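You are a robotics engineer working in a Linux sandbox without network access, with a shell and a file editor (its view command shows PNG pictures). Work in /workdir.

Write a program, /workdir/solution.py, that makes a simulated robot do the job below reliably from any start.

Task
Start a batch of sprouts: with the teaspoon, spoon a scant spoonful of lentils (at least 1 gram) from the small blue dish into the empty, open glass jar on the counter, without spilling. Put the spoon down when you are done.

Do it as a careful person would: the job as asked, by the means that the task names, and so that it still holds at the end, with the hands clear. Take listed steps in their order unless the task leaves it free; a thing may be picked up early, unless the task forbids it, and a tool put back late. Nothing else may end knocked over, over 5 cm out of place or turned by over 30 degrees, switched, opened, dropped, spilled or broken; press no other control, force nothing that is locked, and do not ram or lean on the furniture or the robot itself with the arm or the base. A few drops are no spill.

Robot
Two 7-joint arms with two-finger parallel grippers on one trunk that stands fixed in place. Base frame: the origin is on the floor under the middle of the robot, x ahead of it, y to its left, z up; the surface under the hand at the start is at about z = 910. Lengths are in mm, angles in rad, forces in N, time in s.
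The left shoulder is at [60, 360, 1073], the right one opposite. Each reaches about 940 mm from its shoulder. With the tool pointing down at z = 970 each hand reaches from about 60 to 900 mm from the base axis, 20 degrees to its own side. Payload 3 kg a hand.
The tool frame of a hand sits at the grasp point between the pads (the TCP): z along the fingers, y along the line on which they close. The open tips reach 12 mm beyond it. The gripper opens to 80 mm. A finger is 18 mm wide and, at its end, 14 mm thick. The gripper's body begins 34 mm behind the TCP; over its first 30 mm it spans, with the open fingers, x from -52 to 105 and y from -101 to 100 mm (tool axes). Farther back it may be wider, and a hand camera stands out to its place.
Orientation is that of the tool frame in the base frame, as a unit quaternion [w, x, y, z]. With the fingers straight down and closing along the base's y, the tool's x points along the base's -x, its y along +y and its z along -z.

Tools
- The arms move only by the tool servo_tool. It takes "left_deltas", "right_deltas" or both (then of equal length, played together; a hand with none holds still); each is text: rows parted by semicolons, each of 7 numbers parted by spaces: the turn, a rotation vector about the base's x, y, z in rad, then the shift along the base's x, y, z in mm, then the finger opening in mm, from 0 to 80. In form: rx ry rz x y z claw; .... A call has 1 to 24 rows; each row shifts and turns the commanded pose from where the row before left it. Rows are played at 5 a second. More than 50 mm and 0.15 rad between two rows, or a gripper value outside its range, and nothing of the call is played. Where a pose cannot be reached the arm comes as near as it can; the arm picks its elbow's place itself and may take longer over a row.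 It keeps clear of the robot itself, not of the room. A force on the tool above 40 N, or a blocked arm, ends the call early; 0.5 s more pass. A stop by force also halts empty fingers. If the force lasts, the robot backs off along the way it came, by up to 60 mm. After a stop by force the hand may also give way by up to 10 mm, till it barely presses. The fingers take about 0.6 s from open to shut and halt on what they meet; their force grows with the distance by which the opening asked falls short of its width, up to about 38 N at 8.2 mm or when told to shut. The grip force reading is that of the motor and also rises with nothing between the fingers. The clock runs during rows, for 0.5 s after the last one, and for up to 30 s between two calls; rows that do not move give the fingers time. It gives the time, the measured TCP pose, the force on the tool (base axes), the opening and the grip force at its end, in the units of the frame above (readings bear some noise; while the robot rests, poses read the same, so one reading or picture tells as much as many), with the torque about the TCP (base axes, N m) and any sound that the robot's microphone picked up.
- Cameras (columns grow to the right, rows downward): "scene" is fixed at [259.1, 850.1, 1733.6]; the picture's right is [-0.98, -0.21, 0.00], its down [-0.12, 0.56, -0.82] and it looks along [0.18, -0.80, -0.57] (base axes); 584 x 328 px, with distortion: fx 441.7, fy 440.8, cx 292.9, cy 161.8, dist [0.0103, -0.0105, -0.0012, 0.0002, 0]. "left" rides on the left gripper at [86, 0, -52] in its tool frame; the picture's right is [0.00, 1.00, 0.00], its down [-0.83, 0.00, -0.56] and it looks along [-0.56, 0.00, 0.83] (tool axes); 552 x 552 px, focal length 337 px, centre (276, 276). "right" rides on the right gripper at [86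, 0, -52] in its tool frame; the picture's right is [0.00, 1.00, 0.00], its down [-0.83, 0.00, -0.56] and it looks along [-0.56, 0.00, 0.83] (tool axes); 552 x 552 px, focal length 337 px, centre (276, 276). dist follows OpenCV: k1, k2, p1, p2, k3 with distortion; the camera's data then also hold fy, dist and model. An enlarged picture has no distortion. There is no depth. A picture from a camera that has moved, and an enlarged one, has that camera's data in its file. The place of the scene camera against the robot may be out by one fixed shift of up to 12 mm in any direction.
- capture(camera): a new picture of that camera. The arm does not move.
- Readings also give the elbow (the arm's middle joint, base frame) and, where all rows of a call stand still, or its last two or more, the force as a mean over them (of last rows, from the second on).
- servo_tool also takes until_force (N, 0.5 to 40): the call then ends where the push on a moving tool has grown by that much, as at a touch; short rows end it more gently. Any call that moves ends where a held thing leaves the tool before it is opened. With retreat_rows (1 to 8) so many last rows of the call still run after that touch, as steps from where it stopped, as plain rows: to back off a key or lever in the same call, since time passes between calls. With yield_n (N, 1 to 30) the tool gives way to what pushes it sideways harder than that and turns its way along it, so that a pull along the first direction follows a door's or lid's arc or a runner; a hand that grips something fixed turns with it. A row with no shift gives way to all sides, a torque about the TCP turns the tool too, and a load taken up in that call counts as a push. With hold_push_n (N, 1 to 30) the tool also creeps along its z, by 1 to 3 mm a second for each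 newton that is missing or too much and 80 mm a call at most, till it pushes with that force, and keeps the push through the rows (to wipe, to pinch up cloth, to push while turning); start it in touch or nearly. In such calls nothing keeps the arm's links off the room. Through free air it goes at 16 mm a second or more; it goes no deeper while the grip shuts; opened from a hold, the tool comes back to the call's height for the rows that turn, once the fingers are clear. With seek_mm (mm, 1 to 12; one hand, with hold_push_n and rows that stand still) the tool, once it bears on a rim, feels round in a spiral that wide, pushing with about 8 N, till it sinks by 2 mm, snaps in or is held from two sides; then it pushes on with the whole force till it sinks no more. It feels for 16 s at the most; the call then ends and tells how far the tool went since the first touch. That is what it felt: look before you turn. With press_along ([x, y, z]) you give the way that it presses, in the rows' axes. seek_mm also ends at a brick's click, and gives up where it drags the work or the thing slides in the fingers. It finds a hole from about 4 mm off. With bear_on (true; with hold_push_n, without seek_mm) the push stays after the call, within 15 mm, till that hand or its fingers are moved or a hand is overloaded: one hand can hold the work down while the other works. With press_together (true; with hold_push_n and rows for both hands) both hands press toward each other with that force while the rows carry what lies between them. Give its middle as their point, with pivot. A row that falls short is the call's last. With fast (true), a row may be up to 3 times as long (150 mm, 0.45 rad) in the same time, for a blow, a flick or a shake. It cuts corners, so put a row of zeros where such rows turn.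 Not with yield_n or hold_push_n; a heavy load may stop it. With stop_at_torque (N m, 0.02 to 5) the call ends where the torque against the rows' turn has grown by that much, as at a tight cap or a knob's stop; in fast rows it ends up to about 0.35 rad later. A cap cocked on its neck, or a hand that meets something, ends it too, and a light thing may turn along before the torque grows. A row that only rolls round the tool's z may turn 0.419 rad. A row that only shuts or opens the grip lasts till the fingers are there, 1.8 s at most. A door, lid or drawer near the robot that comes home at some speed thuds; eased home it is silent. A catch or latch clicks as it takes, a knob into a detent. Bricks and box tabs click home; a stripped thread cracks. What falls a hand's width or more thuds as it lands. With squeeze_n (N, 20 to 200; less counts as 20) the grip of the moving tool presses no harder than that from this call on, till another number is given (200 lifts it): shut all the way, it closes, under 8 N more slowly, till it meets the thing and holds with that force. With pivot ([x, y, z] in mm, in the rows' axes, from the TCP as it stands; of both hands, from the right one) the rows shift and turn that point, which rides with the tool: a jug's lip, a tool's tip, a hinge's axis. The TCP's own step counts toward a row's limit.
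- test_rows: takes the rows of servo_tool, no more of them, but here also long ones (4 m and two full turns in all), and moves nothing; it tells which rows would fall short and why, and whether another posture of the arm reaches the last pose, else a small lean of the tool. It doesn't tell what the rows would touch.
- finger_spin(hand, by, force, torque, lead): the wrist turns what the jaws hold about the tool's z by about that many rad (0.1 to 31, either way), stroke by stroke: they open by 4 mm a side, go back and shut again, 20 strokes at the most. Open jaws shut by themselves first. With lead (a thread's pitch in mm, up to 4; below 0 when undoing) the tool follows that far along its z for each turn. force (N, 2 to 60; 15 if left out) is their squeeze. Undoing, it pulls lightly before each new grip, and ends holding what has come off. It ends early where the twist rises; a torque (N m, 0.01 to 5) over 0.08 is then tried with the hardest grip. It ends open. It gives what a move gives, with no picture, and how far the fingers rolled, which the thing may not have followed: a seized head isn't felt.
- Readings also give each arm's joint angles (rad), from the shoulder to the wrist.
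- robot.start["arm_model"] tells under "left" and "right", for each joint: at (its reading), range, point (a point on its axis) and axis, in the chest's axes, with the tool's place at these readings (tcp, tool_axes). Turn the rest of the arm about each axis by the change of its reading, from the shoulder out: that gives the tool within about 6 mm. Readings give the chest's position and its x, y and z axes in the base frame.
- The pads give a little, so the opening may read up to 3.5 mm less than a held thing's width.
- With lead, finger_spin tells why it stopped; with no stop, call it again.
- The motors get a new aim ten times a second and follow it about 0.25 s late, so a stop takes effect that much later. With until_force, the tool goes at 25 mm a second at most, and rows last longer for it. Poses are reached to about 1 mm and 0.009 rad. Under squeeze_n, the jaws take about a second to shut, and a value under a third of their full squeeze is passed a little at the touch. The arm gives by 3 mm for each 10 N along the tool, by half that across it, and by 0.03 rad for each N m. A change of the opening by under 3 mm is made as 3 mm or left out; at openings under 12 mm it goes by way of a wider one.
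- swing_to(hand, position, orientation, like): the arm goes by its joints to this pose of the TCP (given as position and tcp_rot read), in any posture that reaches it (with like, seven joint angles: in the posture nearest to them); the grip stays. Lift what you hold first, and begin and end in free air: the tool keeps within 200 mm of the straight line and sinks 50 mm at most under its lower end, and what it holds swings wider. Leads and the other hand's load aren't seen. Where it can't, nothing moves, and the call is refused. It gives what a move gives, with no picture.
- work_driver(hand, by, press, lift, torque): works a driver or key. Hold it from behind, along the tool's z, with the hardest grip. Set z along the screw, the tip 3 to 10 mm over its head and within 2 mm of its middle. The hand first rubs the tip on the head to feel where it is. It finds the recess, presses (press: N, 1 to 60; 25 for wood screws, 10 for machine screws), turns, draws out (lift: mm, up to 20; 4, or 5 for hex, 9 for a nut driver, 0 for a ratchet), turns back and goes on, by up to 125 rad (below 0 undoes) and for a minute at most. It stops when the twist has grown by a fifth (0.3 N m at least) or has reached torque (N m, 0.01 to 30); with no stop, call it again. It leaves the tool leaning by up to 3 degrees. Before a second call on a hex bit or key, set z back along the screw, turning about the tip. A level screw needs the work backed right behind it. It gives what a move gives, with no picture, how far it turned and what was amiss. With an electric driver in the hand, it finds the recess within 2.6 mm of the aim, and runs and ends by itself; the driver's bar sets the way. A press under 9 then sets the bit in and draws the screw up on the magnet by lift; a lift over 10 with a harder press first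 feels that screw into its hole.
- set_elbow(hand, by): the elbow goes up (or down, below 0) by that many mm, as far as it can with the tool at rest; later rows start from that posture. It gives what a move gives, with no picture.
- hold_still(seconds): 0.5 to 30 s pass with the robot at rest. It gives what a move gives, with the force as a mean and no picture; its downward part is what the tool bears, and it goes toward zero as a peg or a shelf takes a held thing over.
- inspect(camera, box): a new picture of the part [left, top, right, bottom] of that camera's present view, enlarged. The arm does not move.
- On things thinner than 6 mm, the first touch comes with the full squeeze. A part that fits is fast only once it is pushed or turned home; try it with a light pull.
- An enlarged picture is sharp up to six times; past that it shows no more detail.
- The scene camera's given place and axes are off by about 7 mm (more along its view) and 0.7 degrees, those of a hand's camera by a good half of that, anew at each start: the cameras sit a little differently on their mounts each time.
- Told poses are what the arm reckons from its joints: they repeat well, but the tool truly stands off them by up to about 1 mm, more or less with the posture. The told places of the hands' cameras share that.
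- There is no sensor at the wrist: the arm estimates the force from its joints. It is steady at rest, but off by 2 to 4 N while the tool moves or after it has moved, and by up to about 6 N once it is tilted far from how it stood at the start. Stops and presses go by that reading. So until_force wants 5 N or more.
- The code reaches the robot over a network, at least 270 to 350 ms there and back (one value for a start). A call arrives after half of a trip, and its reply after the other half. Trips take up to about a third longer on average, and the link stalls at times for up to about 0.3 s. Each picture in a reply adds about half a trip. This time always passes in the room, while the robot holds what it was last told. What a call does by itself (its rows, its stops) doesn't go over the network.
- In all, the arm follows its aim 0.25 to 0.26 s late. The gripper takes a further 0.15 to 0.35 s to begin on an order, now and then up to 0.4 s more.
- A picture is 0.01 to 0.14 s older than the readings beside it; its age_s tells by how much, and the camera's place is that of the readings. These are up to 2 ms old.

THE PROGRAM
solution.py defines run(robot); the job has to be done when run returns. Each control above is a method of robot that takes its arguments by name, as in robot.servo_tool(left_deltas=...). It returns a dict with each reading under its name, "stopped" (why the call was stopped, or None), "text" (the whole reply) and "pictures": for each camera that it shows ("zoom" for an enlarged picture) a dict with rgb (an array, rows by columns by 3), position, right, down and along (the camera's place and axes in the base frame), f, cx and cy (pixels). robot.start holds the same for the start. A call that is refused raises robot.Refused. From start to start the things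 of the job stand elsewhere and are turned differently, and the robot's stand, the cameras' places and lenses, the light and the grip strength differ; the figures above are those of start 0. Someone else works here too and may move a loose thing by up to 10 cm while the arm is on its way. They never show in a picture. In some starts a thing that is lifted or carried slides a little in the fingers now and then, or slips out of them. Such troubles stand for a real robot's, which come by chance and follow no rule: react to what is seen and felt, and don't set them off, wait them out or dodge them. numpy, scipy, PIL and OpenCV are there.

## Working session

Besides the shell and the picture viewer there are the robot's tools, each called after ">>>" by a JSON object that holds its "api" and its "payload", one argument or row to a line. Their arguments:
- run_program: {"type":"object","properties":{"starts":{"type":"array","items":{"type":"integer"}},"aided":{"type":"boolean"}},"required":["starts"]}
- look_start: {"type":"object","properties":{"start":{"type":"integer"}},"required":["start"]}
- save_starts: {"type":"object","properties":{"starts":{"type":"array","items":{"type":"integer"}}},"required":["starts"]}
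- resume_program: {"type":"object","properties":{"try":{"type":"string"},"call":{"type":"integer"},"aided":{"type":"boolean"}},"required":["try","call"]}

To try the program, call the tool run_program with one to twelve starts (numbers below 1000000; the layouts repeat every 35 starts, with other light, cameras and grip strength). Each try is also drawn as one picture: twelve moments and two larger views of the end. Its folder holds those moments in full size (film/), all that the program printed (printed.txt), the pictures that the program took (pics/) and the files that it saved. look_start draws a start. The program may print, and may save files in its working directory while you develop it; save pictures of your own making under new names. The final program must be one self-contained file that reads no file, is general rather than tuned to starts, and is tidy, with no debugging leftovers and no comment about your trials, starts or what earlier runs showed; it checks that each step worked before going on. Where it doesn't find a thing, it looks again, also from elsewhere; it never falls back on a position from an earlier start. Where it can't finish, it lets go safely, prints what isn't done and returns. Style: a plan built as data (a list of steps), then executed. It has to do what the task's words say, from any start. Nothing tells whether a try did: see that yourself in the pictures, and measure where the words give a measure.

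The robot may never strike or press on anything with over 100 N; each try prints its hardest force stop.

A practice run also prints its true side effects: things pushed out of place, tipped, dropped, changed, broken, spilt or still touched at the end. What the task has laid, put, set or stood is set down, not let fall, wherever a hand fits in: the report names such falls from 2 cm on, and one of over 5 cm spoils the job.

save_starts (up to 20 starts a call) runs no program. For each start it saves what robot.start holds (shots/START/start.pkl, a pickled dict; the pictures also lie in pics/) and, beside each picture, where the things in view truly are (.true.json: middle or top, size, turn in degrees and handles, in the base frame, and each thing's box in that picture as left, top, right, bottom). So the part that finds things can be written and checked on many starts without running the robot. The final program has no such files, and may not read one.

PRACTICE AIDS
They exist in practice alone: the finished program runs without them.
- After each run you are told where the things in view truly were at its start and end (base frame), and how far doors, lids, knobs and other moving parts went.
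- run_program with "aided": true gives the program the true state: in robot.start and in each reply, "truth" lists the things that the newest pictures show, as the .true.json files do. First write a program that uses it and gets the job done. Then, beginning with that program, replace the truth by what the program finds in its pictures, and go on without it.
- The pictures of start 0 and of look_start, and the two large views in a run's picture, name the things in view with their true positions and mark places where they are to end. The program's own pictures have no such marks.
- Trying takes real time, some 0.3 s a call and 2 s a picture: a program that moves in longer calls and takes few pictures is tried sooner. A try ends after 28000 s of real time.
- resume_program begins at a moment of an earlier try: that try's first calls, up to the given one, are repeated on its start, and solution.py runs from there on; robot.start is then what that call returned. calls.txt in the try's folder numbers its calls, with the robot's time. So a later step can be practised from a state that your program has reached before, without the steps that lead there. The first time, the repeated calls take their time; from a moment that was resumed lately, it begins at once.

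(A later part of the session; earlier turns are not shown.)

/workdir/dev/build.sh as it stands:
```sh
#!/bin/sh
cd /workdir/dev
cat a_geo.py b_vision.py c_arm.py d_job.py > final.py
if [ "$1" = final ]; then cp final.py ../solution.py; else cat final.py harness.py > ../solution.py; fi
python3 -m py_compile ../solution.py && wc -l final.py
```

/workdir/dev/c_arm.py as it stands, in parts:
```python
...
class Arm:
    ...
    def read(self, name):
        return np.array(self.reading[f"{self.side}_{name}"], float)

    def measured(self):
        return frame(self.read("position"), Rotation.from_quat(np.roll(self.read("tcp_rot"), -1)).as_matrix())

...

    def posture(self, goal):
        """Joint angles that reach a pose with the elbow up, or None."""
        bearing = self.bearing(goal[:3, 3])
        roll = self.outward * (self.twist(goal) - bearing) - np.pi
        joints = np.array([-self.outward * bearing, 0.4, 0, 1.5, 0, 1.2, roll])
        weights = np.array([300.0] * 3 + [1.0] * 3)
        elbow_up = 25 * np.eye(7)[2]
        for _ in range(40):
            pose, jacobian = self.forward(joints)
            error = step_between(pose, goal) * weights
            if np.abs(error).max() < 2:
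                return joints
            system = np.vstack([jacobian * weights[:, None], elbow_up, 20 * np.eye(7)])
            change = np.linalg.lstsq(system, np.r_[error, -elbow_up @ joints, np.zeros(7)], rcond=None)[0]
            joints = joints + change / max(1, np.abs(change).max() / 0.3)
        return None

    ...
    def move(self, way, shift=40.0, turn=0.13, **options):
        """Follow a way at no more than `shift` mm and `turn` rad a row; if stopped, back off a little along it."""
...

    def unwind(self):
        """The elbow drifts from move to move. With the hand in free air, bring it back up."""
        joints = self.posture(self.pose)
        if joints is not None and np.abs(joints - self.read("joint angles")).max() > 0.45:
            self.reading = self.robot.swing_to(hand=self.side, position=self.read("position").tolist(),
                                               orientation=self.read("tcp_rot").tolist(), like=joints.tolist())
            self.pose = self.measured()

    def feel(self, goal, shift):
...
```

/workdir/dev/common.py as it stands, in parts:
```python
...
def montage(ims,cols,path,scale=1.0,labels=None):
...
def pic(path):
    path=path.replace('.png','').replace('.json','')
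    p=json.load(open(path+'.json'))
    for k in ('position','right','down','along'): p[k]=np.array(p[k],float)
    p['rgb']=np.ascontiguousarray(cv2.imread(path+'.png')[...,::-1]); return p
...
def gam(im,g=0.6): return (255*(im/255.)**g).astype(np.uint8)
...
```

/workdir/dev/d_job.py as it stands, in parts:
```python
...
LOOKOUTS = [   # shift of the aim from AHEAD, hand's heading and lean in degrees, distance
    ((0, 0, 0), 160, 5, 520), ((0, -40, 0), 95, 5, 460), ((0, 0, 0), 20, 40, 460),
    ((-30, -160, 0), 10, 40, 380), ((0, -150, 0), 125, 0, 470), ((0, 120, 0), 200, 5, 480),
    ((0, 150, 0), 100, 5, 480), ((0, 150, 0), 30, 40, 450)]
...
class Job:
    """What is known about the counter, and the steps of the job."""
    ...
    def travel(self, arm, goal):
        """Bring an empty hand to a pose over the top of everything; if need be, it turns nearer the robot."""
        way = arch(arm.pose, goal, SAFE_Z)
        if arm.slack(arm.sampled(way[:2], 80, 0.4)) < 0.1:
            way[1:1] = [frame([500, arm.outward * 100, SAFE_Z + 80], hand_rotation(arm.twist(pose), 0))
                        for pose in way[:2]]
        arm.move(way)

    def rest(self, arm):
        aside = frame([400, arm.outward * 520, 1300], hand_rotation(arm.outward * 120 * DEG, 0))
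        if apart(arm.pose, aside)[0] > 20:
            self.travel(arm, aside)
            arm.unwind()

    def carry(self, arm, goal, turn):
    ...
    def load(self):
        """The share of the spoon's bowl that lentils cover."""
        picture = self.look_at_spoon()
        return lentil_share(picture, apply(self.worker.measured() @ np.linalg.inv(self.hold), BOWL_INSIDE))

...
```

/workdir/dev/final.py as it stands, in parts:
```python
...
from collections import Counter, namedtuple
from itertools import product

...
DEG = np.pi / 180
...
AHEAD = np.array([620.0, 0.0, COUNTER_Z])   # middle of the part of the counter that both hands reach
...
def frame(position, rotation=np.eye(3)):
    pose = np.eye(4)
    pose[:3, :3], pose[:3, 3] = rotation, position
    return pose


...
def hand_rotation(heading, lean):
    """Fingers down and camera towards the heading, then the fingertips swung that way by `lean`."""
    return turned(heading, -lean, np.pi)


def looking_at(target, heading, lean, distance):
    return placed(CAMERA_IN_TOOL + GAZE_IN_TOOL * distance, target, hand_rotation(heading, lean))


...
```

```bash
cd /workdir/dev; python3 - <<'E'
def rep(a,b):
    global s
    assert s.count(a)==1,(s.count(a),a)
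    s=s.replace(a,b)
s=open('d_job.py').read()
rep('''            self.travel(arm, aside)
            arm.unwind()
''','''            self.travel(arm, aside)
            arm.unwind(elbow=-0.45)
''')
open('d_job.py','w').write(s)
s=open('c_arm.py').read()
rep('''    def posture(self, goal):
        """Joint angles that reach a pose with the elbow up, or None."""''','''    def posture(self, goal, elbow=0.0):
        """Joint angles that reach a pose with the elbow up (or, below 0, rolled outwards), or None."""''')
rep("joints = np.array([-self.outward * bearing, 0.4, 0, 1.5, 0, 1.2, roll])","joints = np.array([-self.outward * bearing - elbow, 0.4, elbow, 1.5, 0, 1.2, roll])")
rep('''        elbow_up = 25 * np.eye(7)[2]
''','')
rep("weights[:, None], elbow_up, 20","weights[:, None], 25 * np.eye(7)[2], 20")
rep("-elbow_up @ joints","25 * (elbow - joints[2])")
rep('''    def unwind(self):
        """The elbow drifts from move to move. With the hand in free air, bring it back up."""
        joints = self.posture(self.pose)''','''    def unwind(self, elbow=0.0):
        """The posture drifts from move to move. With the hand in free air, restore it."""
        joints = self.posture(self.pose, elbow)''')
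open('c_arm.py','w').write(s)
E
./build.sh; cat > t24.py <<'E'
exec(open('final.py').read())
from common import *
np.set_printoptions(suppress=True,precision=2,linewidth=200)
class R: pass
r=R(); r.start=load(3)[0]; j=Job(r)
for arm in j.arms: print(arm.posture(frame([400, arm.outward * 520, 1300], hand_rotation(arm.outward * 120 * DEG, 0)),-0.45))
for shift, heading, lean, distance in LOOKOUTS: print(j.worker.posture(looking_at(AHEAD + shift, heading * DEG, lean * DEG, distance)))
E
OMP_NUM_THREADS=1 python3 t24.py; python3 - <<'E'
import pickle
L=pickle.load(open("/workdir/runs/024_start29/log.pkl",'rb')); print(L[7]['args'],L[7]['text'][:200])
E
mkdir -p v2; cp a_geo.py b_vision.py c_arm.py d_job.py harness.py v2/
```

```text
1063 final.py
[ 0.18 -0.59 -0.41  1.99 -0.23  1.7  -1.24]
[ 0.18 -0.59 -0.41  1.99 -0.23  1.7  -1.24]
[ 0.64 -0.08 -0.    1.55  0.02  1.76  0.29]
[ 0.47  0.21 -0.    1.32 -0.07  1.66 -1.02]
[ 0.85  0.01 -0.01  1.69 -0.69  1.23 -1.78]
[ 1.03  0.28 -0.03  1.52 -0.7   1.13 -1.72]
[ 0.67  0.1  -0.    1.49 -0.    1.55 -0.29]
[ 0.58 -0.11 -0.    1.67  0.07  1.63  0.93]
[ 0.14 -0.04  0.    1.59 -0.08  1.61 -1.25]
[ 0.64 -0.21  0.01  1.97 -0.7   1.18 -1.76]
{'hand': 'left', 'position': [544.3, -27.4, 1272.0], 'orientation': [-0.06, 0.925, 0.165, 0.336], 'like': [0.8495305853098114, 0.009479487335145932, -0.005032762209899098, 1.6920224120325844, -0.6878959538643677, 1.2300225657756603, -1.7741211359429427]} clock: 19.1
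left_position: [544.3, -27.4, 1272.1]
left_tcp_rot: [-0.059, 0.925, 0.165, 0.336]
left_ft_force: [-1.2, -1.1, 0.2]
left_ft_torque: [0.2, -0.08, 0.05]
left_opening: 80.0
left_grasp_force: 0
```

```bash
cd /workdir/dev; python3 - <<'E'
def rep(a,b):
    global s
    assert s.count(a)==1,(s.count(a),a)
    s=s.replace(a,b)
s=open('c_arm.py').read()
if 'suppress' not in s:
    rep('''            self.reading = self.robot.swing_to(hand=self.side, position=self.read("position").tolist(),
                                               orientation=self.read("tcp_rot").tolist(), like=joints.tolist())
            self.pose = self.measured()
''','''            with suppress(self.robot.Refused):
                self.reading = self.robot.swing_to(hand=self.side, position=self.read("position").tolist(),
                                                   orientation=self.read("tcp_rot").tolist(), like=joints.tolist())
                self.pose = self.measured()
''')
    open('c_arm.py','w').write(s)
    s=open('a_geo.py').read(); rep("from itertools","from contextlib import suppress\nfrom itertools"); open('a_geo.py','w').write(s)
E
./build.sh final; python3 -m pyflakes final.py 2>&1 | head; awk 'length>120{print FILENAME": "FNR}' final.py; python3 - <<'E'
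import re,ast
s=open('/workdir/dev/final.py').read()
names=set()
for n in ast.walk(ast.parse(s)):
    if isinstance(n,(ast.FunctionDef,ast.ClassDef)): names.add(n.name)
    if isinstance(n,ast.Name) and isinstance(n.ctx,ast.Store): names.add(n.id)
print('used once:',[n for n in names if len(re.findall(r'\b'+n+r'\b',s))<2])
E
grep -n -i -E "truth|open\(|pickle|trial|debug|run [0-9]|start [0-9]" final.py; grep -h -o -i '"name": "[^"]*lentil[^}]*}' /workdir/shots/0/pics/*.true.json | head -3 | cut -c1-400; python3 - <<'E'
import pickle
L=pickle.load(open("/workdir/runs/024_start29/log.pkl",'rb')); T=L[-1]['truth']; print(list(T)); print(T['mason jar']); print(T['lentil dish'])
E
```

```text
1065 final.py
python3.13: No module named pyflakes
used once: []
"name": "lentil dish", "centre": [543.0, -67.0, 933.0], "size": [90.0, 88.0, 46.0], "yaw": 4.0, "tilt": 0, "foot_top_z": [910.0, 956.0], "box": [39, 94, 131, 177]}
"name": "lentil dish", "centre": [543.0, -67.0, 933.0], "size": [90.0, 88.0, 46.0], "yaw": 4.0, "tilt": 0, "foot_top_z": [910.0, 956.0], "box": [401, 186, 480, 258]}
"name": "lentil dish", "centre": [543.0, -67.0, 933.0], "size": [90.0, 88.0, 46.0], "yaw": 4.0, "tilt": 0, "foot_top_z": [910.0, 956.0], "box": [245, 191, 277, 222]}
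['teaspoon', 'lentil dish', 'mason jar', 'radish seed dish', 'kitchen scale', 'kitchen scale tare button', 'rag', 'radish seed pouch', 'measuring cup', 'mesh lid']
{'name': 'mason jar', 'centre': [570.0, 160.0, 996.0], 'size': [98.0, 98.0, 172.0], 'yaw': -90.0, 'tilt': 0, 'foot_top_z': [910.0, 1082.0]}
{'name': 'lentil dish', 'centre': [563.0, 30.0, 933.0], 'size': [90.0, 88.0, 46.0], 'yaw': -131.0, 'tilt': 0, 'foot_top_z': [910.0, 956.0]}
```

>>> {"api": "run_program", "payload": {
  "starts": [100,101,102,103,104,105,106,107,108,109,110,111]
}}

```text
start 100: the program ran to its end; ended at 272 s after 90 calls; force stops 0; side effects: none; picture: runs/025_start100/film.png
truly, at the start (base frame, mm): teaspoon middle [583.0, -213.0, 917.0], turned -15.0 degrees; lentil dish middle [616.0, -20.0, 933.0], turned -84.0 degrees; mason jar middle [595.0, 111.0, 996.0], turned 94.0 degrees; kitchen scale tare button middle [618.0, -471.0, 929.0], slid to -0.0 (shut 0.0, open 2.0); kitchen scale middle [700.0, -410.0, 919.0], turned -86.0 degrees; radish seed dish middle [730.0, -240.0, 933.0], turned -90.0 degrees
truly, at the end (base frame, mm): teaspoon middle [539.0, -205.0, 917.0], turned -11.0 degrees; lentil dish middle [616.0, -20.0, 933.0], turned -84.0 degrees; mason jar middle [595.0, 111.0, 996.0], turned 94.0 degrees; kitchen scale tare button middle [618.0, -471.0, 929.0], slid to -0.0 (shut 0.0, open 2.0)
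truly, parts that move: kitchen scale tare button slides from 0 (shut) to 2 (open) mm: -0 at the start, -0 to -0 on the way, -0 at the end; dial turns from 0 (shut) to 355 (open) degrees: 0 at the start, 0 to 0 on the way, 0 at the end
Setback at 'take the spoon': the spoon slipped out of the fingers
Setback at 'take the spoon': the spoon slipped out of the fingers
About 1.7 g of lentils are in the jar.

start 101: the program ran to its end; ended at 196 s after 65 calls; force stops 0; side effects: none; picture: runs/025_start101/film.png
truly, at the start (base frame, mm): teaspoon middle [590.0, -185.0, 917.0], turned 67.0 degrees; lentil dish middle [620.0, -50.0, 933.0], turned -90.0 degrees; mason jar middle [632.0, 79.0, 996.0], turned 94.0 degrees; radish seed pouch middle [870.0, 214.0, 973.0]; rag middle [768.0, 332.0, 915.0], its own corners [[625.0, 409.0, 911.0], [724.0, 195.0, 911.0], [875.0, 239.0, 924.0], [686.0, 381.0, 914.0]], 61% lying open; kitchen scale tare button middle [668.0, -471.0, 929.0], slid to -0.0 (shut 0.0, open 2.0); radish seed dish middle [780.0, -240.0, 933.0], turned -90.0 degrees; kitchen scale middle [750.0, -410.0, 919.0], turned -86.0 degrees; mesh lid middle [800.0, 0.0, 919.0], turned -90.0 degrees
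truly, at the end (base frame, mm): teaspoon middle [586.0, -190.0, 917.0], turned 19.0 degrees; lentil dish middle [620.0, -50.0, 933.0], turned -90.0 degrees; mason jar middle [632.0, 79.0, 996.0], turned 94.0 degrees
truly, parts that move: kitchen scale tare button slides from 0 (shut) to 2 (open) mm: -0 at the start, -0 to -0 on the way, -0 at the end
About 1.9 g of lentils are in the jar.

start 102: the program ran to its end; ended at 296 s after 96 calls; force stops 0; side effects: none; picture: runs/025_start102/film.png
truly, at the start (base frame, mm): teaspoon middle [604.0, -163.0, 917.0], turned -137.0 degrees; lentil dish middle [583.0, -34.0, 933.0], turned -163.0 degrees; mason jar middle [587.0, 183.0, 996.0], turned -88.0 degrees; kitchen scale tare button middle [668.0, -421.0, 929.0], slid to -0.0 (shut 0.0, open 2.0); radish seed pouch middle [870.0, 264.0, 973.0]; rag middle [768.0, 382.0, 915.0], its own corners [[625.0, 459.0, 911.0], [724.0, 245.0, 911.0], [875.0, 289.0, 924.0], [686.0, 431.0, 914.0]], 61% lying open; kitchen scale middle [750.0, -360.0, 919.0], turned -86.0 degrees; mesh lid middle [800.0, 50.0, 919.0], turned -90.0 degrees; radish seed dish middle [780.0, -190.0, 933.0], turned -90.0 degrees
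truly, at the end (base frame, mm): teaspoon middle [600.0, -168.0, 917.0], turned 20.0 degrees; lentil dish middle [583.0, -34.0, 933.0], turned -163.0 degrees; mason jar middle [587.0, 183.0, 996.0], turned -89.0 degrees
truly, parts that move: kitchen scale tare button slides from 0 (shut) to 2 (open) mm: -0 at the start, -0 to -0 on the way, -0 at the end; dial turns from 0 (shut) to 355 (open) degrees: 0 at the start, 0 to 0 on the way, 0 at the end
Setback at 'see that it lies bowl up': the spoon does not lie where it was
About 1.9 g of lentils are in the jar.

start 103: the program ran to its end; ended at 154 s after 50 calls; force stops 0; side effects: none; picture: runs/025_start103/film.png
truly, at the start (base frame, mm): teaspoon middle [580.0, -90.0, 917.0], turned 0.0 degrees; lentil dish middle [655.0, 10.0, 933.0], turned 128.0 degrees; mason jar middle [666.0, 212.0, 996.0], turned -155.0 degrees; radish seed dish middle [780.0, -140.0, 933.0], turned -90.0 degrees; kitchen scale tare button middle [668.0, -371.0, 929.0], slid to -0.0 (shut 0.0, open 2.0); rag middle [768.0, 432.0, 915.0], its own corners [[625.0, 509.0, 911.0], [724.0, 295.0, 911.0], [875.0, 339.0, 924.0], [686.0, 481.0, 914.0]], 61% lying open; kitchen scale middle [750.0, -310.0, 919.0], turned -86.0 degrees; radish seed pouch middle [870.0, 314.0, 973.0]
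truly, at the end (base frame, mm): teaspoon middle [574.0, -90.0, 917.0], turned 1.0 degrees; lentil dish middle [655.0, 10.0, 933.0], turned 128.0 degrees; mason jar middle [666.0, 212.0, 996.0], turned -155.0 degrees
truly, parts that move: kitchen scale tare button slides from 0 (shut) to 2 (open) mm: -0 at the start, -0 to -0 on the way, -0 at the end
About 2.2 g of lentils are in the jar.

start 104: the program ran to its end; ended at 150 s after 50 calls; force stops 0; side effects: none; picture: runs/025_start104/film.png
truly, at the start (base frame, mm): teaspoon middle [611.0, -164.0, 917.0], turned 41.0 degrees; lentil dish middle [652.0, -5.0, 933.0], turned -133.0 degrees; mason jar middle [610.0, 135.0, 996.0], turned 16.0 degrees; kitchen scale tare button middle [668.0, -421.0, 929.0], slid to -0.0 (shut 0.0, open 2.0); kitchen scale middle [750.0, -360.0, 919.0], turned -86.0 degrees; radish seed dish middle [780.0, -190.0, 933.0], turned -90.0 degrees
truly, at the end (base frame, mm): teaspoon middle [611.0, -165.0, 917.0], turned 40.0 degrees; lentil dish middle [652.0, -5.0, 933.0], turned -133.0 degrees; mason jar middle [610.0, 135.0, 996.0], turned 16.0 degrees
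truly, parts that move: kitchen scale tare button slides from 0 (shut) to 2 (open) mm: -0 at the start, -0 to -0 on the way, -0 at the end; dial turns from 0 (shut) to 355 (open) degrees: 0 at the start, 0 to 0 on the way, 0 at the end
About 1.8 g of lentils are in the jar.

start 105: the program ran to its end; ended at 279 s after 91 calls; force stops 0; side effects: none; picture: runs/025_start105/film.png
truly, at the start (base frame, mm): teaspoon middle [567.0, -215.0, 917.0], turned -2.0 degrees; lentil dish middle [543.0, -67.0, 933.0], turned 4.0 degrees; mason jar middle [527.0, 117.0, 996.0], turned 61.0 degrees; radish seed dish middle [730.0, -240.0, 933.0], turned -90.0 degrees; kitchen scale tare button middle [618.0, -471.0, 929.0], slid to -0.0 (shut 0.0, open 2.0); kitchen scale middle [700.0, -410.0, 919.0], turned -86.0 degrees
truly, at the end (base frame, mm): teaspoon middle [547.0, -221.0, 917.0], turned 19.0 degrees; lentil dish middle [543.0, -67.0, 933.0], turned 4.0 degrees; mason jar middle [527.0, 117.0, 996.0], turned 61.0 degrees; kitchen scale tare button middle [618.0, -471.0, 929.0], slid to -0.0 (shut 0.0, open 2.0)
truly, parts that move: kitchen scale tare button slides from 0 (shut) to 2 (open) mm: -0 at the start, -0 to -0 on the way, -0 at the end; dial turns from 0 (shut) to 355 (open) degrees: 0 at the start, 0 to 0 on the way, 0 at the end
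Setback at 'take the spoon': the spoon slipped out of the fingers
About 1.7 g of lentils are in the jar.

start 106: the program ran to its end; ended at 244 s after 80 calls; force stops 0; side effects: none; picture: runs/025_start106/film.png
truly, at the start (base frame, mm): teaspoon middle [584.0, -150.0, 917.0], turned -54.0 degrees; lentil dish middle [657.0, 6.0, 933.0], turned 19.0 degrees; mason jar middle [619.0, 136.0, 996.0], turned 12.0 degrees; kitchen scale tare button middle [668.0, -421.0, 929.0], slid to -0.0 (shut 0.0, open 2.0); radish seed dish middle [780.0, -190.0, 933.0], turned -90.0 degrees; kitchen scale middle [750.0, -360.0, 919.0], turned -86.0 degrees; rag middle [768.0, 382.0, 915.0], its own corners [[625.0, 459.0, 911.0], [724.0, 245.0, 911.0], [875.0, 289.0, 924.0], [686.0, 431.0, 914.0]], 61% lying open
truly, at the end (base frame, mm): teaspoon middle [528.0, -170.0, 917.0], turned 21.0 degrees; lentil dish middle [657.0, 6.0, 933.0], turned 19.0 degrees; mason jar middle [619.0, 136.0, 996.0], turned 12.0 degrees
truly, parts that move: kitchen scale tare button slides from 0 (shut) to 2 (open) mm: -0 at the start, -0 to -0 on the way, -0 at the end
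Setback at 'lay the spoon within easy reach': the spoon does not lie where it was
About 1.9 g of lentils are in the jar.

start 107: the program ran to its end; ended at 380 s after 123 calls; force stops 0; side effects: none; picture: runs/025_start107/film.png
truly, at the start (base frame, mm): teaspoon middle [649.0, -191.0, 917.0], turned -49.0 degrees; lentil dish middle [600.0, -31.0, 933.0], turned -10.0 degrees; mason jar middle [578.0, 108.0, 996.0], turned -112.0 degrees; kitchen scale tare button middle [668.0, -471.0, 929.0], slid to -0.0 (shut 0.0, open 2.0); kitchen scale middle [750.0, -410.0, 919.0], turned -86.0 degrees; rag middle [768.0, 332.0, 915.0], its own corners [[625.0, 409.0, 911.0], [724.0, 195.0, 911.0], [875.0, 239.0, 924.0], [686.0, 381.0, 914.0]], 61% lying open; radish seed pouch middle [870.0, 214.0, 973.0]; radish seed dish middle [780.0, -240.0, 933.0], turned -90.0 degrees
truly, at the end (base frame, mm): teaspoon middle [541.0, -164.0, 917.0], turned 20.0 degrees; lentil dish middle [600.0, -31.0, 933.0], turned -10.0 degrees; mason jar middle [578.0, 108.0, 996.0], turned -112.0 degrees
truly, parts that move: kitchen scale tare button slides from 0 (shut) to 2 (open) mm: -0 at the start, -0 to -0 on the way, -0 at the end; dial turns from 0 (shut) to 355 (open) degrees: 0 at the start, 0 to 0 on the way, 0 at the end
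Setback at 'lay the spoon within easy reach': the spoon does not lie where it was
Setback at 'take the spoon': the spoon does not sit right in the fingers
Setback at 'free the hands': the spoon slipped out of the fingers
Setback at 'take the spoon': the spoon slipped out of the fingers
About 1.8 g of lentils are in the jar.

start 108: the program ran to its end; ended at 207 s after 66 calls; force stops 0; side effects: none; picture: runs/025_start108/film.png
truly, at the start (base frame, mm): teaspoon middle [678.0, -78.0, 917.0], turned 50.0 degrees; lentil dish middle [694.0, 75.0, 933.0], turned -1.0 degrees; mason jar middle [637.0, 196.0, 996.0], turned 103.0 degrees
truly, at the end (base frame, mm): teaspoon middle [585.0, -62.0, 917.0], turned 34.0 degrees; lentil dish middle [694.0, 75.0, 933.0], turned -1.0 degrees; mason jar middle [637.0, 196.0, 996.0], turned 103.0 degrees
truly, parts that move: seed cupboard drawer slides from 0 (shut) to 475 (open) mm: 0 at the start, 0 to 0 on the way, 0 at the end; kitchen scale tare button slides from 0 (shut) to 2 (open) mm: -0 at the start, -0 to -0 on the way, -0 at the end; dial turns from 0 (shut) to 355 (open) degrees: 0 at the start, 0 to 0 on the way, 0 at the end
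Setback at 'see that it lies bowl up': the spoon does not lie where it was
About 2.0 g of lentils are in the jar.

start 109: the program ran to its end; ended at 153 s after 51 calls; force stops 0; side effects: none; picture: runs/025_start109/film.png
truly, at the start (base frame, mm): teaspoon middle [580.0, -90.0, 917.0], turned 0.0 degrees; lentil dish middle [632.0, -5.0, 933.0], turned 16.0 degrees; mason jar middle [585.0, 157.0, 996.0], turned -5.0 degrees; radish seed dish middle [780.0, -140.0, 933.0], turned -90.0 degrees; kitchen scale middle [750.0, -310.0, 919.0], turned -86.0 degrees; kitchen scale tare button middle [668.0, -371.0, 929.0], slid to -0.0 (shut 0.0, open 2.0); measuring cup middle [930.0, -35.0, 936.0], turned 10.0 degrees; dial middle [925.0, -400.0, 958.0], turned to 0.0 degrees (shut 0.0, open 355.0); kitchen timer middle [925.0, -400.0, 927.0], turned -105.0 degrees; mesh lid middle [800.0, 100.0, 919.0], turned -90.0 degrees
truly, at the end (base frame, mm): teaspoon middle [577.0, -90.0, 917.0], turned 1.0 degrees; lentil dish middle [632.0, -5.0, 933.0], turned 16.0 degrees; mason jar middle [585.0, 157.0, 996.0], turned -5.0 degrees
truly, parts that move: kitchen scale tare button slides from 0 (shut) to 2 (open) mm: -0 at the start, -0 to -0 on the way, -0 at the end; dial turns from 0 (shut) to 355 (open) degrees: 0 at the start, 0 to 0 on the way, 0 at the end
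About 1.8 g of lentils are in the jar.

start 110: the program ran to its end; ended at 180 s after 63 calls; force stops 0; side effects: none; picture: runs/025_start110/film.png
truly, at the start (base frame, mm): teaspoon middle [580.0, -140.0, 917.0], turned 0.0 degrees; lentil dish middle [584.0, -36.0, 933.0], turned -141.0 degrees; mason jar middle [565.0, 139.0, 996.0], turned 49.0 degrees; kitchen scale tare button middle [668.0, -421.0, 929.0], slid to -0.0 (shut 0.0, open 2.0); kitchen scale middle [750.0, -360.0, 919.0], turned -86.0 degrees; radish seed dish middle [780.0, -190.0, 933.0], turned -90.0 degrees; dial middle [925.0, -450.0, 958.0], turned to 0.0 degrees (shut 0.0, open 355.0)
truly, at the end (base frame, mm): teaspoon middle [580.0, -136.0, 917.0], turned 20.0 degrees; lentil dish middle [584.0, -36.0, 933.0], turned -141.0 degrees; mason jar middle [565.0, 139.0, 996.0], turned 49.0 degrees
truly, parts that move: kitchen scale tare button slides from 0 (shut) to 2 (open) mm: -0 at the start, -0 to -0 on the way, -0 at the end; dial turns from 0 (shut) to 355 (open) degrees: 0 at the start, 0 to 0 on the way, 0 at the end
About 1.6 g of lentils are in the jar.

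start 111: the program ran to its end; ended at 154 s after 50 calls; force stops 0; side effects: none; picture: runs/025_start111/film.png
truly, at the start (base frame, mm): teaspoon middle [580.0, -140.0, 917.0], turned 0.0 degrees; lentil dish middle [579.0, 19.0, 933.0], turned -130.0 degrees; mason jar middle [628.0, 151.0, 996.0], turned -101.0 degrees; radish seed dish middle [780.0, -190.0, 933.0], turned -90.0 degrees; kitchen scale tare button middle [668.0, -421.0, 929.0], slid to -0.0 (shut 0.0, open 2.0); kitchen scale middle [750.0, -360.0, 919.0], turned -86.0 degrees; rag middle [768.0, 382.0, 915.0], its own corners [[625.0, 459.0, 911.0], [724.0, 245.0, 911.0], [875.0, 289.0, 924.0], [686.0, 431.0, 914.0]], 61% lying open; radish seed pouch middle [870.0, 264.0, 973.0]; measuring cup middle [930.0, -85.0, 936.0], turned 10.0 degrees
truly, at the end (base frame, mm): teaspoon middle [565.0, -139.0, 917.0], turned 1.0 degrees; lentil dish middle [579.0, 19.0, 933.0], turned -130.0 degrees; mason jar middle [628.0, 151.0, 996.0], turned -101.0 degrees
truly, parts that move: kitchen scale tare button slides from 0 (shut) to 2 (open) mm: -0 at the start, -0 to -0 on the way, -0 at the end
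About 2.1 g of lentils are in the jar.
```

```bash
cd /workdir/dev; cp a_geo.py b_vision.py c_arm.py d_job.py v2/; cp ../solution.py v2/solution.py; ls ../runs/025_start100/pics | tail -6; ls ../runs/025_start100/film; cat > ends2.py <<'E'
import sys
from common import *
ims=[];lab=[]
for d in sorted(glob.glob(f'/workdir/runs/{sys.argv[1]}*')):
    f=sorted(glob.glob(d+'/pics/*.png'))[-1]
    ims.append(gam(cv2.resize(pic(f)['rgb'][76:476,76:476],(380,380),interpolation=cv2.INTER_AREA),0.7)); lab.append(d.split('_')[-1])
montage(ims,4,'/tmp/m1.png',1,lab)
E
python3 ends2.py 025
```

```text
109_left.json
109_left.png
111_left.json
111_left.png
112_zoom.json
112_zoom.png
00_0s.png
01_15s.png
02_48s.png
03_61s.png
04_73s.png
05_104s.png
06_128s.png
07_155s.png
08_175s.png
09_202s.png
10_251s.png
11_272s.png
```

View /tmp/m1.png

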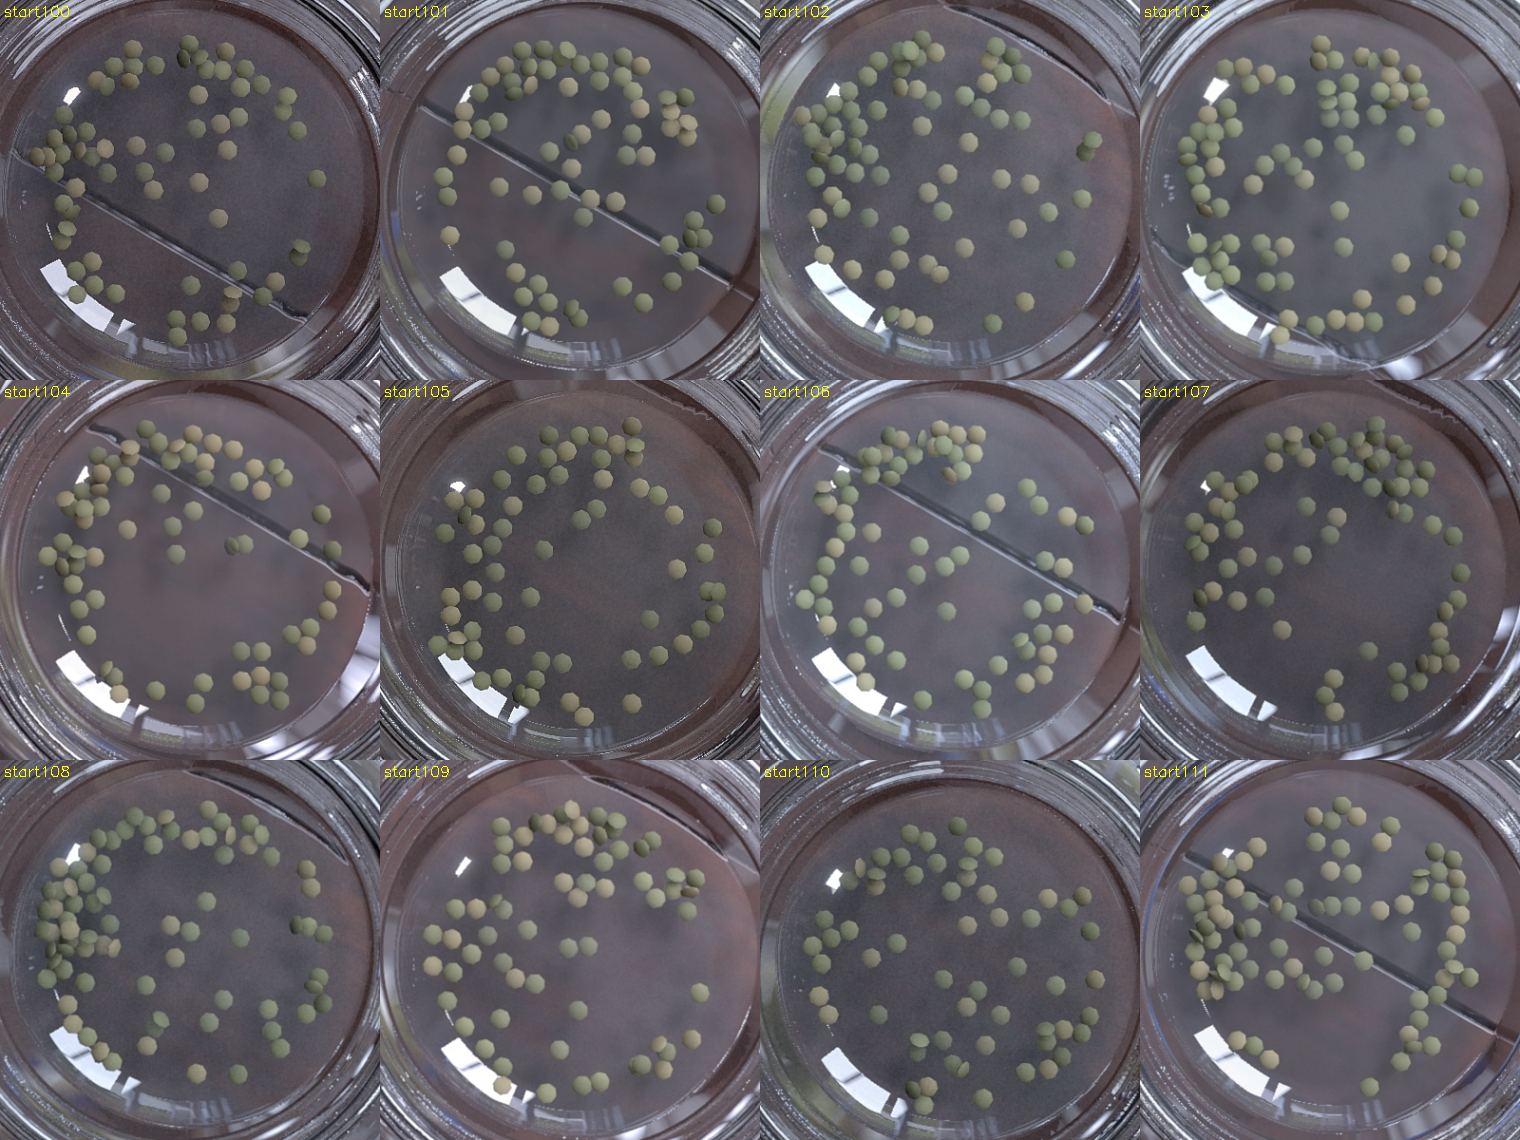

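View /workdir/runs/025_start107/film.png

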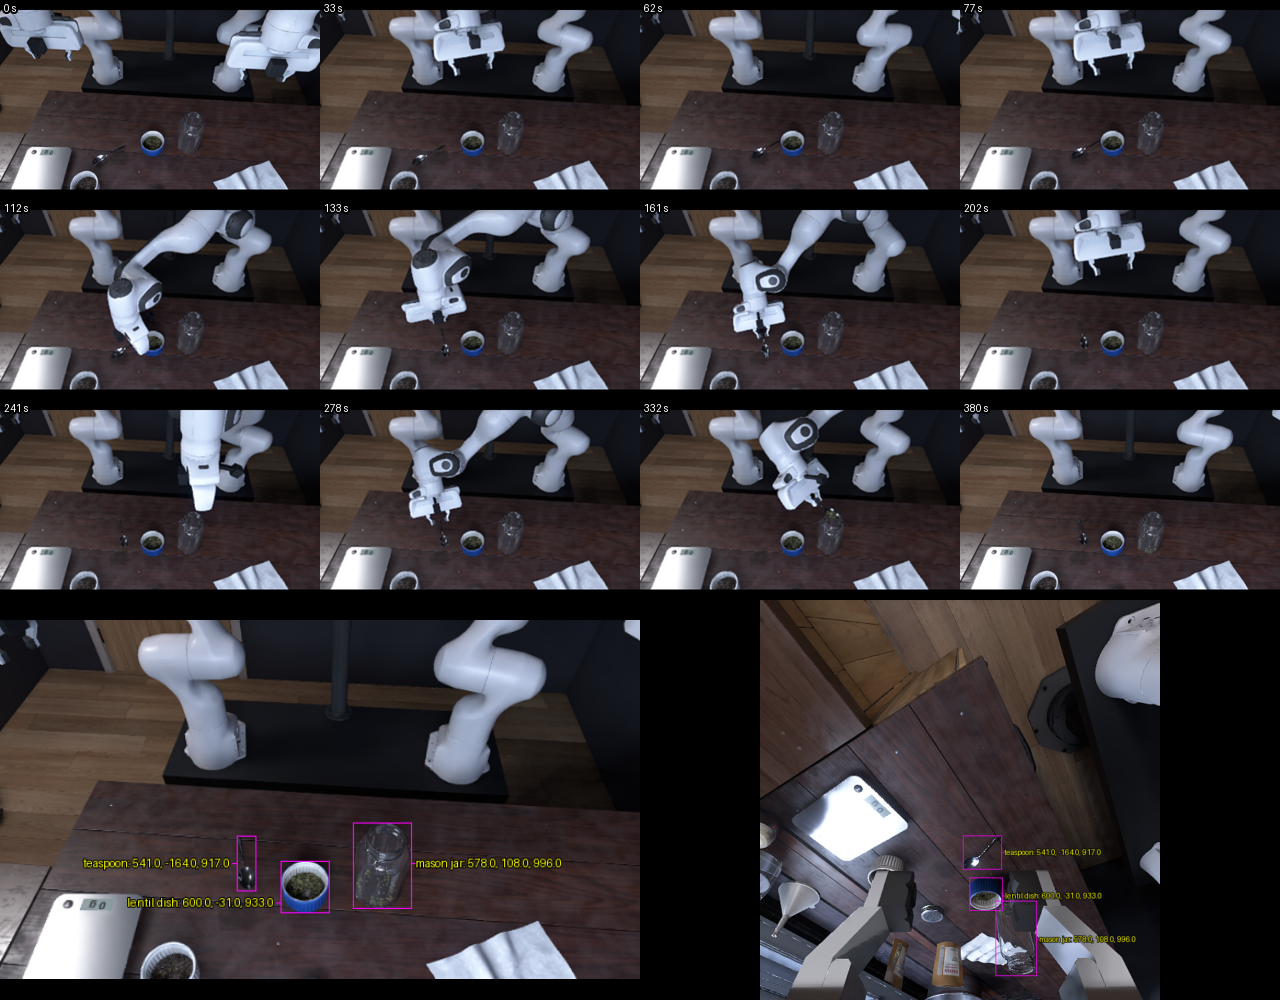

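```bash
cmp /workdir/solution.py /workdir/dev/v2/solution.py && echo unchanged
```

```text
unchanged
```

>>> {"api": "run_program", "payload": {
  "starts": [112,113,114,115,116,117,118,119,120,121,122,123]
}}

```text
start 112: the program ran to its end; ended at 151 s after 50 calls; force stops 0; side effects: none; picture: runs/026_start112/film.png
truly, at the start (base frame, mm): teaspoon middle [629.0, -118.0, 917.0], turned 23.0 degrees; lentil dish middle [620.0, 0.0, 933.0], turned -90.0 degrees; mason jar middle [568.0, 131.0, 996.0], turned 166.0 degrees; kitchen scale tare button middle [668.0, -421.0, 929.0], slid to -0.0 (shut 0.0, open 2.0); radish seed dish middle [780.0, -190.0, 933.0], turned -90.0 degrees; kitchen scale middle [750.0, -360.0, 919.0], turned -86.0 degrees
truly, at the end (base frame, mm): teaspoon middle [629.0, -117.0, 917.0], turned 24.0 degrees; lentil dish middle [620.0, 0.0, 933.0], turned -90.0 degrees; mason jar middle [568.0, 131.0, 996.0], turned 166.0 degrees
truly, parts that move: kitchen scale tare button slides from 0 (shut) to 2 (open) mm: -0 at the start, -0 to -0 on the way, -0 at the end
About 1.7 g of lentils are in the jar.

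start 113: the program ran to its end; ended at 202 s after 67 calls; force stops 0; side effects: none; picture: runs/026_start113/film.png
truly, at the start (base frame, mm): teaspoon middle [729.0, -129.0, 917.0], turned -96.0 degrees; lentil dish middle [632.0, -44.0, 933.0], turned -115.0 degrees; mason jar middle [661.0, 117.0, 996.0], turned 86.0 degrees; kitchen scale tare button middle [718.0, -421.0, 929.0], slid to -0.0 (shut 0.0, open 2.0); kitchen scale middle [800.0, -360.0, 919.0], turned -86.0 degrees
truly, at the end (base frame, mm): teaspoon middle [652.0, -190.0, 917.0], turned 20.0 degrees; lentil dish middle [632.0, -44.0, 933.0], turned -115.0 degrees; mason jar middle [661.0, 117.0, 996.0], turned 86.0 degrees
truly, parts that move: kitchen scale tare button slides from 0 (shut) to 2 (open) mm: -0 at the start, -0 to -0 on the way, -0 at the end; dial turns from 0 (shut) to 355 (open) degrees: 0 at the start, 0 to 0 on the way, 0 at the end
About 2.0 g of lentils are in the jar.

start 114: the program ran to its end; ended at 182 s after 63 calls; force stops 0; side effects: none; picture: runs/026_start114/film.png
truly, at the start (base frame, mm): teaspoon middle [630.0, -90.0, 917.0], turned 0.0 degrees; lentil dish middle [619.0, 32.0, 933.0], turned -74.0 degrees; mason jar middle [637.0, 194.0, 996.0], turned 44.0 degrees
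truly, at the end (base frame, mm): teaspoon middle [631.0, -91.0, 917.0], turned 20.0 degrees; lentil dish middle [619.0, 32.0, 933.0], turned -74.0 degrees; mason jar middle [637.0, 194.0, 996.0], turned 44.0 degrees
truly, parts that move: seed cupboard drawer slides from 0 (shut) to 475 (open) mm: 0 at the start, 0 to 0 on the way, 0 at the end; kitchen scale tare button slides from 0 (shut) to 2 (open) mm: -0 at the start, -0 to -0 on the way, -0 at the end
About 2.1 g of lentils are in the jar.

start 115: the program ran to its end; ended at 202 s after 66 calls; force stops 0; side effects: none; picture: runs/026_start115/film.png
truly, at the start (base frame, mm): teaspoon middle [641.0, -170.0, 917.0], turned 152.0 degrees; lentil dish middle [656.0, -35.0, 933.0], turned -87.0 degrees; mason jar middle [629.0, 83.0, 996.0], turned 99.0 degrees; radish seed pouch middle [870.0, 214.0, 973.0]; kitchen scale tare button middle [668.0, -471.0, 929.0], slid to -0.0 (shut 0.0, open 2.0); radish seed dish middle [780.0, -240.0, 933.0], turned -90.0 degrees; rag middle [768.0, 332.0, 915.0], its own corners [[625.0, 409.0, 911.0], [724.0, 195.0, 911.0], [875.0, 239.0, 924.0], [686.0, 381.0, 914.0]], 61% lying open; kitchen scale middle [750.0, -410.0, 919.0], turned -86.0 degrees; mesh lid middle [800.0, 0.0, 919.0], turned -90.0 degrees
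truly, at the end (base frame, mm): teaspoon middle [640.0, -172.0, 917.0], turned 20.0 degrees; lentil dish middle [656.0, -35.0, 933.0], turned -87.0 degrees; mason jar middle [629.0, 83.0, 996.0], turned 99.0 degrees
truly, parts that move: kitchen scale tare button slides from 0 (shut) to 2 (open) mm: -0 at the start, -0 to -0 on the way, -0 at the end; dial turns from 0 (shut) to 355 (open) degrees: 0 at the start, 0 to 0 on the way, 0 at the end
About 2.6 g of lentils are in the jar.

start 116: the program ran to its end; ended at 155 s after 50 calls; force stops 0; side effects: none; picture: runs/026_start116/film.png
truly, at the start (base frame, mm): teaspoon middle [530.0, -190.0, 917.0], turned 0.0 degrees; lentil dish middle [576.0, -109.0, 933.0], turned 175.0 degrees; mason jar middle [528.0, 120.0, 996.0], turned 15.0 degrees; radish seed pouch middle [820.0, 214.0, 973.0]; rag middle [718.0, 332.0, 915.0], its own corners [[575.0, 409.0, 911.0], [674.0, 195.0, 911.0], [825.0, 239.0, 924.0], [636.0, 381.0, 914.0]], 61% lying open; mesh lid middle [750.0, 0.0, 919.0], turned -90.0 degrees; radish seed dish middle [730.0, -240.0, 933.0], turned -90.0 degrees; kitchen scale middle [700.0, -410.0, 919.0], turned -86.0 degrees; kitchen scale tare button middle [618.0, -471.0, 929.0], slid to -0.0 (shut 0.0, open 2.0)
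truly, at the end (base frame, mm): teaspoon middle [530.0, -189.0, 917.0], turned 0.0 degrees; lentil dish middle [576.0, -109.0, 933.0], turned 175.0 degrees; mason jar middle [528.0, 120.0, 996.0], turned 15.0 degrees; kitchen scale tare button middle [618.0, -471.0, 929.0], slid to -0.0 (shut 0.0, open 2.0)
truly, parts that move: kitchen scale tare button slides from 0 (shut) to 2 (open) mm: -0 at the start, -0 to -0 on the way, -0 at the end
About 2.1 g of lentils are in the jar.

start 117: the program ran to its end; ended at 206 s after 66 calls; force stops 0; side effects: none; picture: runs/026_start117/film.png
truly, at the start (base frame, mm): teaspoon middle [657.0, -158.0, 917.0], turned -100.0 degrees; lentil dish middle [684.0, -11.0, 933.0], turned 66.0 degrees; mason jar middle [716.0, 123.0, 996.0], turned 164.0 degrees; kitchen scale tare button middle [718.0, -471.0, 929.0], slid to -0.0 (shut 0.0, open 2.0); radish seed dish middle [830.0, -240.0, 933.0], turned -90.0 degrees; kitchen scale middle [800.0, -410.0, 919.0], turned -86.0 degrees
truly, at the end (base frame, mm): teaspoon middle [649.0, -161.0, 917.0], turned 20.0 degrees; lentil dish middle [684.0, -11.0, 933.0], turned 66.0 degrees; mason jar middle [716.0, 123.0, 996.0], turned 164.0 degrees
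truly, parts that move: kitchen scale tare button slides from 0 (shut) to 2 (open) mm: -0 at the start, -0 to -0 on the way, -0 at the end
About 2.3 g of lentils are in the jar.

start 118: the program ran to its end; ended at 267 s after 89 calls; force stops 0; side effects: none; picture: runs/026_start118/film.png
truly, at the start (base frame, mm): teaspoon middle [600.0, -200.0, 917.0], turned -129.0 degrees; lentil dish middle [562.0, -58.0, 933.0], turned 146.0 degrees; mason jar middle [586.0, 94.0, 996.0], turned -31.0 degrees; kitchen scale tare button middle [618.0, -471.0, 929.0], slid to -0.0 (shut 0.0, open 2.0); radish seed dish middle [730.0, -240.0, 933.0], turned -90.0 degrees; kitchen scale middle [700.0, -410.0, 919.0], turned -86.0 degrees; radish seed pouch middle [820.0, 214.0, 973.0]
truly, at the end (base frame, mm): teaspoon middle [466.0, -166.0, 917.0], turned 25.0 degrees; lentil dish middle [562.0, -58.0, 933.0], turned 146.0 degrees; mason jar middle [586.0, 94.0, 996.0], turned -31.0 degrees; kitchen scale tare button middle [618.0, -471.0, 929.0], slid to -0.0 (shut 0.0, open 2.0)
truly, parts that move: kitchen scale tare button slides from 0 (shut) to 2 (open) mm: -0 at the start, -0 to -0 on the way, -0 at the end; dial turns from 0 (shut) to 355 (open) degrees: 0 at the start, 0 to 0 on the way, 0 at the end
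Setback at 'scoop lentils from the dish': the spoon slipped out of the fingers
About 1.9 g of lentils are in the jar.

start 119: the program ran to its end; ended at 208 s after 65 calls; force stops 0; side effects: none; picture: runs/026_start119/film.png
truly, at the start (base frame, mm): teaspoon middle [539.0, -156.0, 917.0], turned 8.0 degrees; lentil dish middle [606.0, -28.0, 933.0], turned -177.0 degrees; mason jar middle [608.0, 106.0, 996.0], turned 153.0 degrees; rag middle [718.0, 332.0, 915.0], its own corners [[575.0, 409.0, 911.0], [674.0, 195.0, 911.0], [825.0, 239.0, 924.0], [636.0, 381.0, 914.0]], 61% lying open; radish seed pouch middle [820.0, 214.0, 973.0]
truly, at the end (base frame, mm): teaspoon middle [564.0, -245.0, 917.0], turned 33.0 degrees; lentil dish middle [606.0, -28.0, 933.0], turned -177.0 degrees; mason jar middle [608.0, 106.0, 996.0], turned 153.0 degrees; kitchen scale tare button middle [618.0, -471.0, 929.0], slid to -0.0 (shut 0.0, open 2.0)
truly, parts that move: kitchen scale tare button slides from 0 (shut) to 2 (open) mm: -0 at the start, -0 to -0 on the way, -0 at the end; dial turns from 0 (shut) to 355 (open) degrees: 0 at the start, 0 to 0 on the way, 0 at the end
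Setback at 'see that it lies bowl up': the spoon does not lie where it was
About 2.1 g of lentils are in the jar.

start 120: the program ran to its end; ended at 158 s after 51 calls; force stops 0; side effects: none; picture: runs/026_start120/film.png
truly, at the start (base frame, mm): teaspoon middle [641.0, -152.0, 917.0], turned -8.0 degrees; lentil dish middle [715.0, -48.0, 933.0], turned 59.0 degrees; mason jar middle [650.0, 157.0, 996.0], turned -25.0 degrees
truly, at the end (base frame, mm): teaspoon middle [629.0, -151.0, 917.0], turned -7.0 degrees; lentil dish middle [715.0, -48.0, 933.0], turned 59.0 degrees; mason jar middle [650.0, 157.0, 996.0], turned -25.0 degrees
truly, parts that move: kitchen scale tare button slides from 0 (shut) to 2 (open) mm: -0 at the start, -0 to -0 on the way, -0 at the end
About 1.6 g of lentils are in the jar.

start 121: the program ran to its end; ended at 263 s after 83 calls; force stops 0; side effects: none; picture: runs/026_start121/film.png
truly, at the start (base frame, mm): teaspoon middle [649.0, -160.0, 917.0], turned -134.0 degrees; lentil dish middle [630.0, -20.0, 933.0], turned 92.0 degrees; mason jar middle [603.0, 169.0, 996.0], turned -103.0 degrees; kitchen scale tare button middle [668.0, -421.0, 929.0], slid to -0.0 (shut 0.0, open 2.0); radish seed dish middle [780.0, -190.0, 933.0], turned -90.0 degrees; kitchen scale middle [750.0, -360.0, 919.0], turned -86.0 degrees; mesh lid middle [800.0, 50.0, 919.0], turned -90.0 degrees; radish seed pouch middle [870.0, 264.0, 973.0]
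truly, at the end (base frame, mm): teaspoon middle [561.0, -141.0, 917.0], turned 20.0 degrees; lentil dish middle [630.0, -20.0, 933.0], turned 92.0 degrees; mason jar middle [603.0, 169.0, 996.0], turned -103.0 degrees
truly, parts that move: kitchen scale tare button slides from 0 (shut) to 2 (open) mm: -0 at the start, -0 to -0 on the way, -0 at the end; dial turns from 0 (shut) to 355 (open) degrees: 0 at the start, 0 to 0 on the way, 0 at the end
Setback at 'lay the spoon within easy reach': the spoon does not lie where it was
About 1.9 g of lentils are in the jar.

start 122: the program ran to its end; ended at 313 s after 101 calls; force stops 0; side effects: none; picture: runs/026_start122/film.png
truly, at the start (base frame, mm): teaspoon middle [621.0, -186.0, 917.0], turned -77.0 degrees; lentil dish middle [631.0, -27.0, 933.0], turned -83.0 degrees; mason jar middle [652.0, 120.0, 996.0], turned -89.0 degrees; rag middle [768.0, 332.0, 915.0], its own corners [[625.0, 409.0, 911.0], [724.0, 195.0, 911.0], [875.0, 239.0, 924.0], [686.0, 381.0, 914.0]], 61% lying open; radish seed pouch middle [870.0, 214.0, 973.0]
truly, at the end (base frame, mm): teaspoon middle [566.0, -155.0, 917.0], turned 20.0 degrees; lentil dish middle [631.0, -27.0, 933.0], turned -83.0 degrees; mason jar middle [652.0, 120.0, 996.0], turned -89.0 degrees
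truly, parts that move: seed cupboard drawer slides from 0 (shut) to 475 (open) mm: 0 at the start, 0 to 0 on the way, 0 at the end; kitchen scale tare button slides from 0 (shut) to 2 (open) mm: -0 at the start, -0 to -0 on the way, -0 at the end
Setback at 'lay the spoon within easy reach': the spoon does not lie where it was
Setback at 'take the spoon': the spoon slipped out of the fingers
About 2.2 g of lentils are in the jar.

start 123: the program ran to its end; ended at 151 s after 50 calls; force stops 0; side effects: none; picture: runs/026_start123/film.png
truly, at the start (base frame, mm): teaspoon middle [580.0, -190.0, 917.0], turned 0.0 degrees; lentil dish middle [607.0, -73.0, 933.0], turned -152.0 degrees; mason jar middle [594.0, 93.0, 996.0], turned -157.0 degrees; kitchen scale tare button middle [668.0, -471.0, 929.0], slid to -0.0 (shut 0.0, open 2.0); rag middle [768.0, 332.0, 915.0], its own corners [[625.0, 409.0, 911.0], [724.0, 195.0, 911.0], [875.0, 239.0, 924.0], [686.0, 381.0, 914.0]], 61% lying open; radish seed pouch middle [870.0, 214.0, 973.0]; kitchen scale middle [750.0, -410.0, 919.0], turned -86.0 degrees
truly, at the end (base frame, mm): teaspoon middle [580.0, -190.0, 917.0], turned 0.0 degrees; lentil dish middle [607.0, -73.0, 933.0], turned -152.0 degrees; mason jar middle [594.0, 93.0, 996.0], turned -157.0 degrees
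truly, parts that move: kitchen scale tare button slides from 0 (shut) to 2 (open) mm: -0 at the start, -0 to -0 on the way, -0 at the end
About 2.1 g of lentils are in the jar.
```

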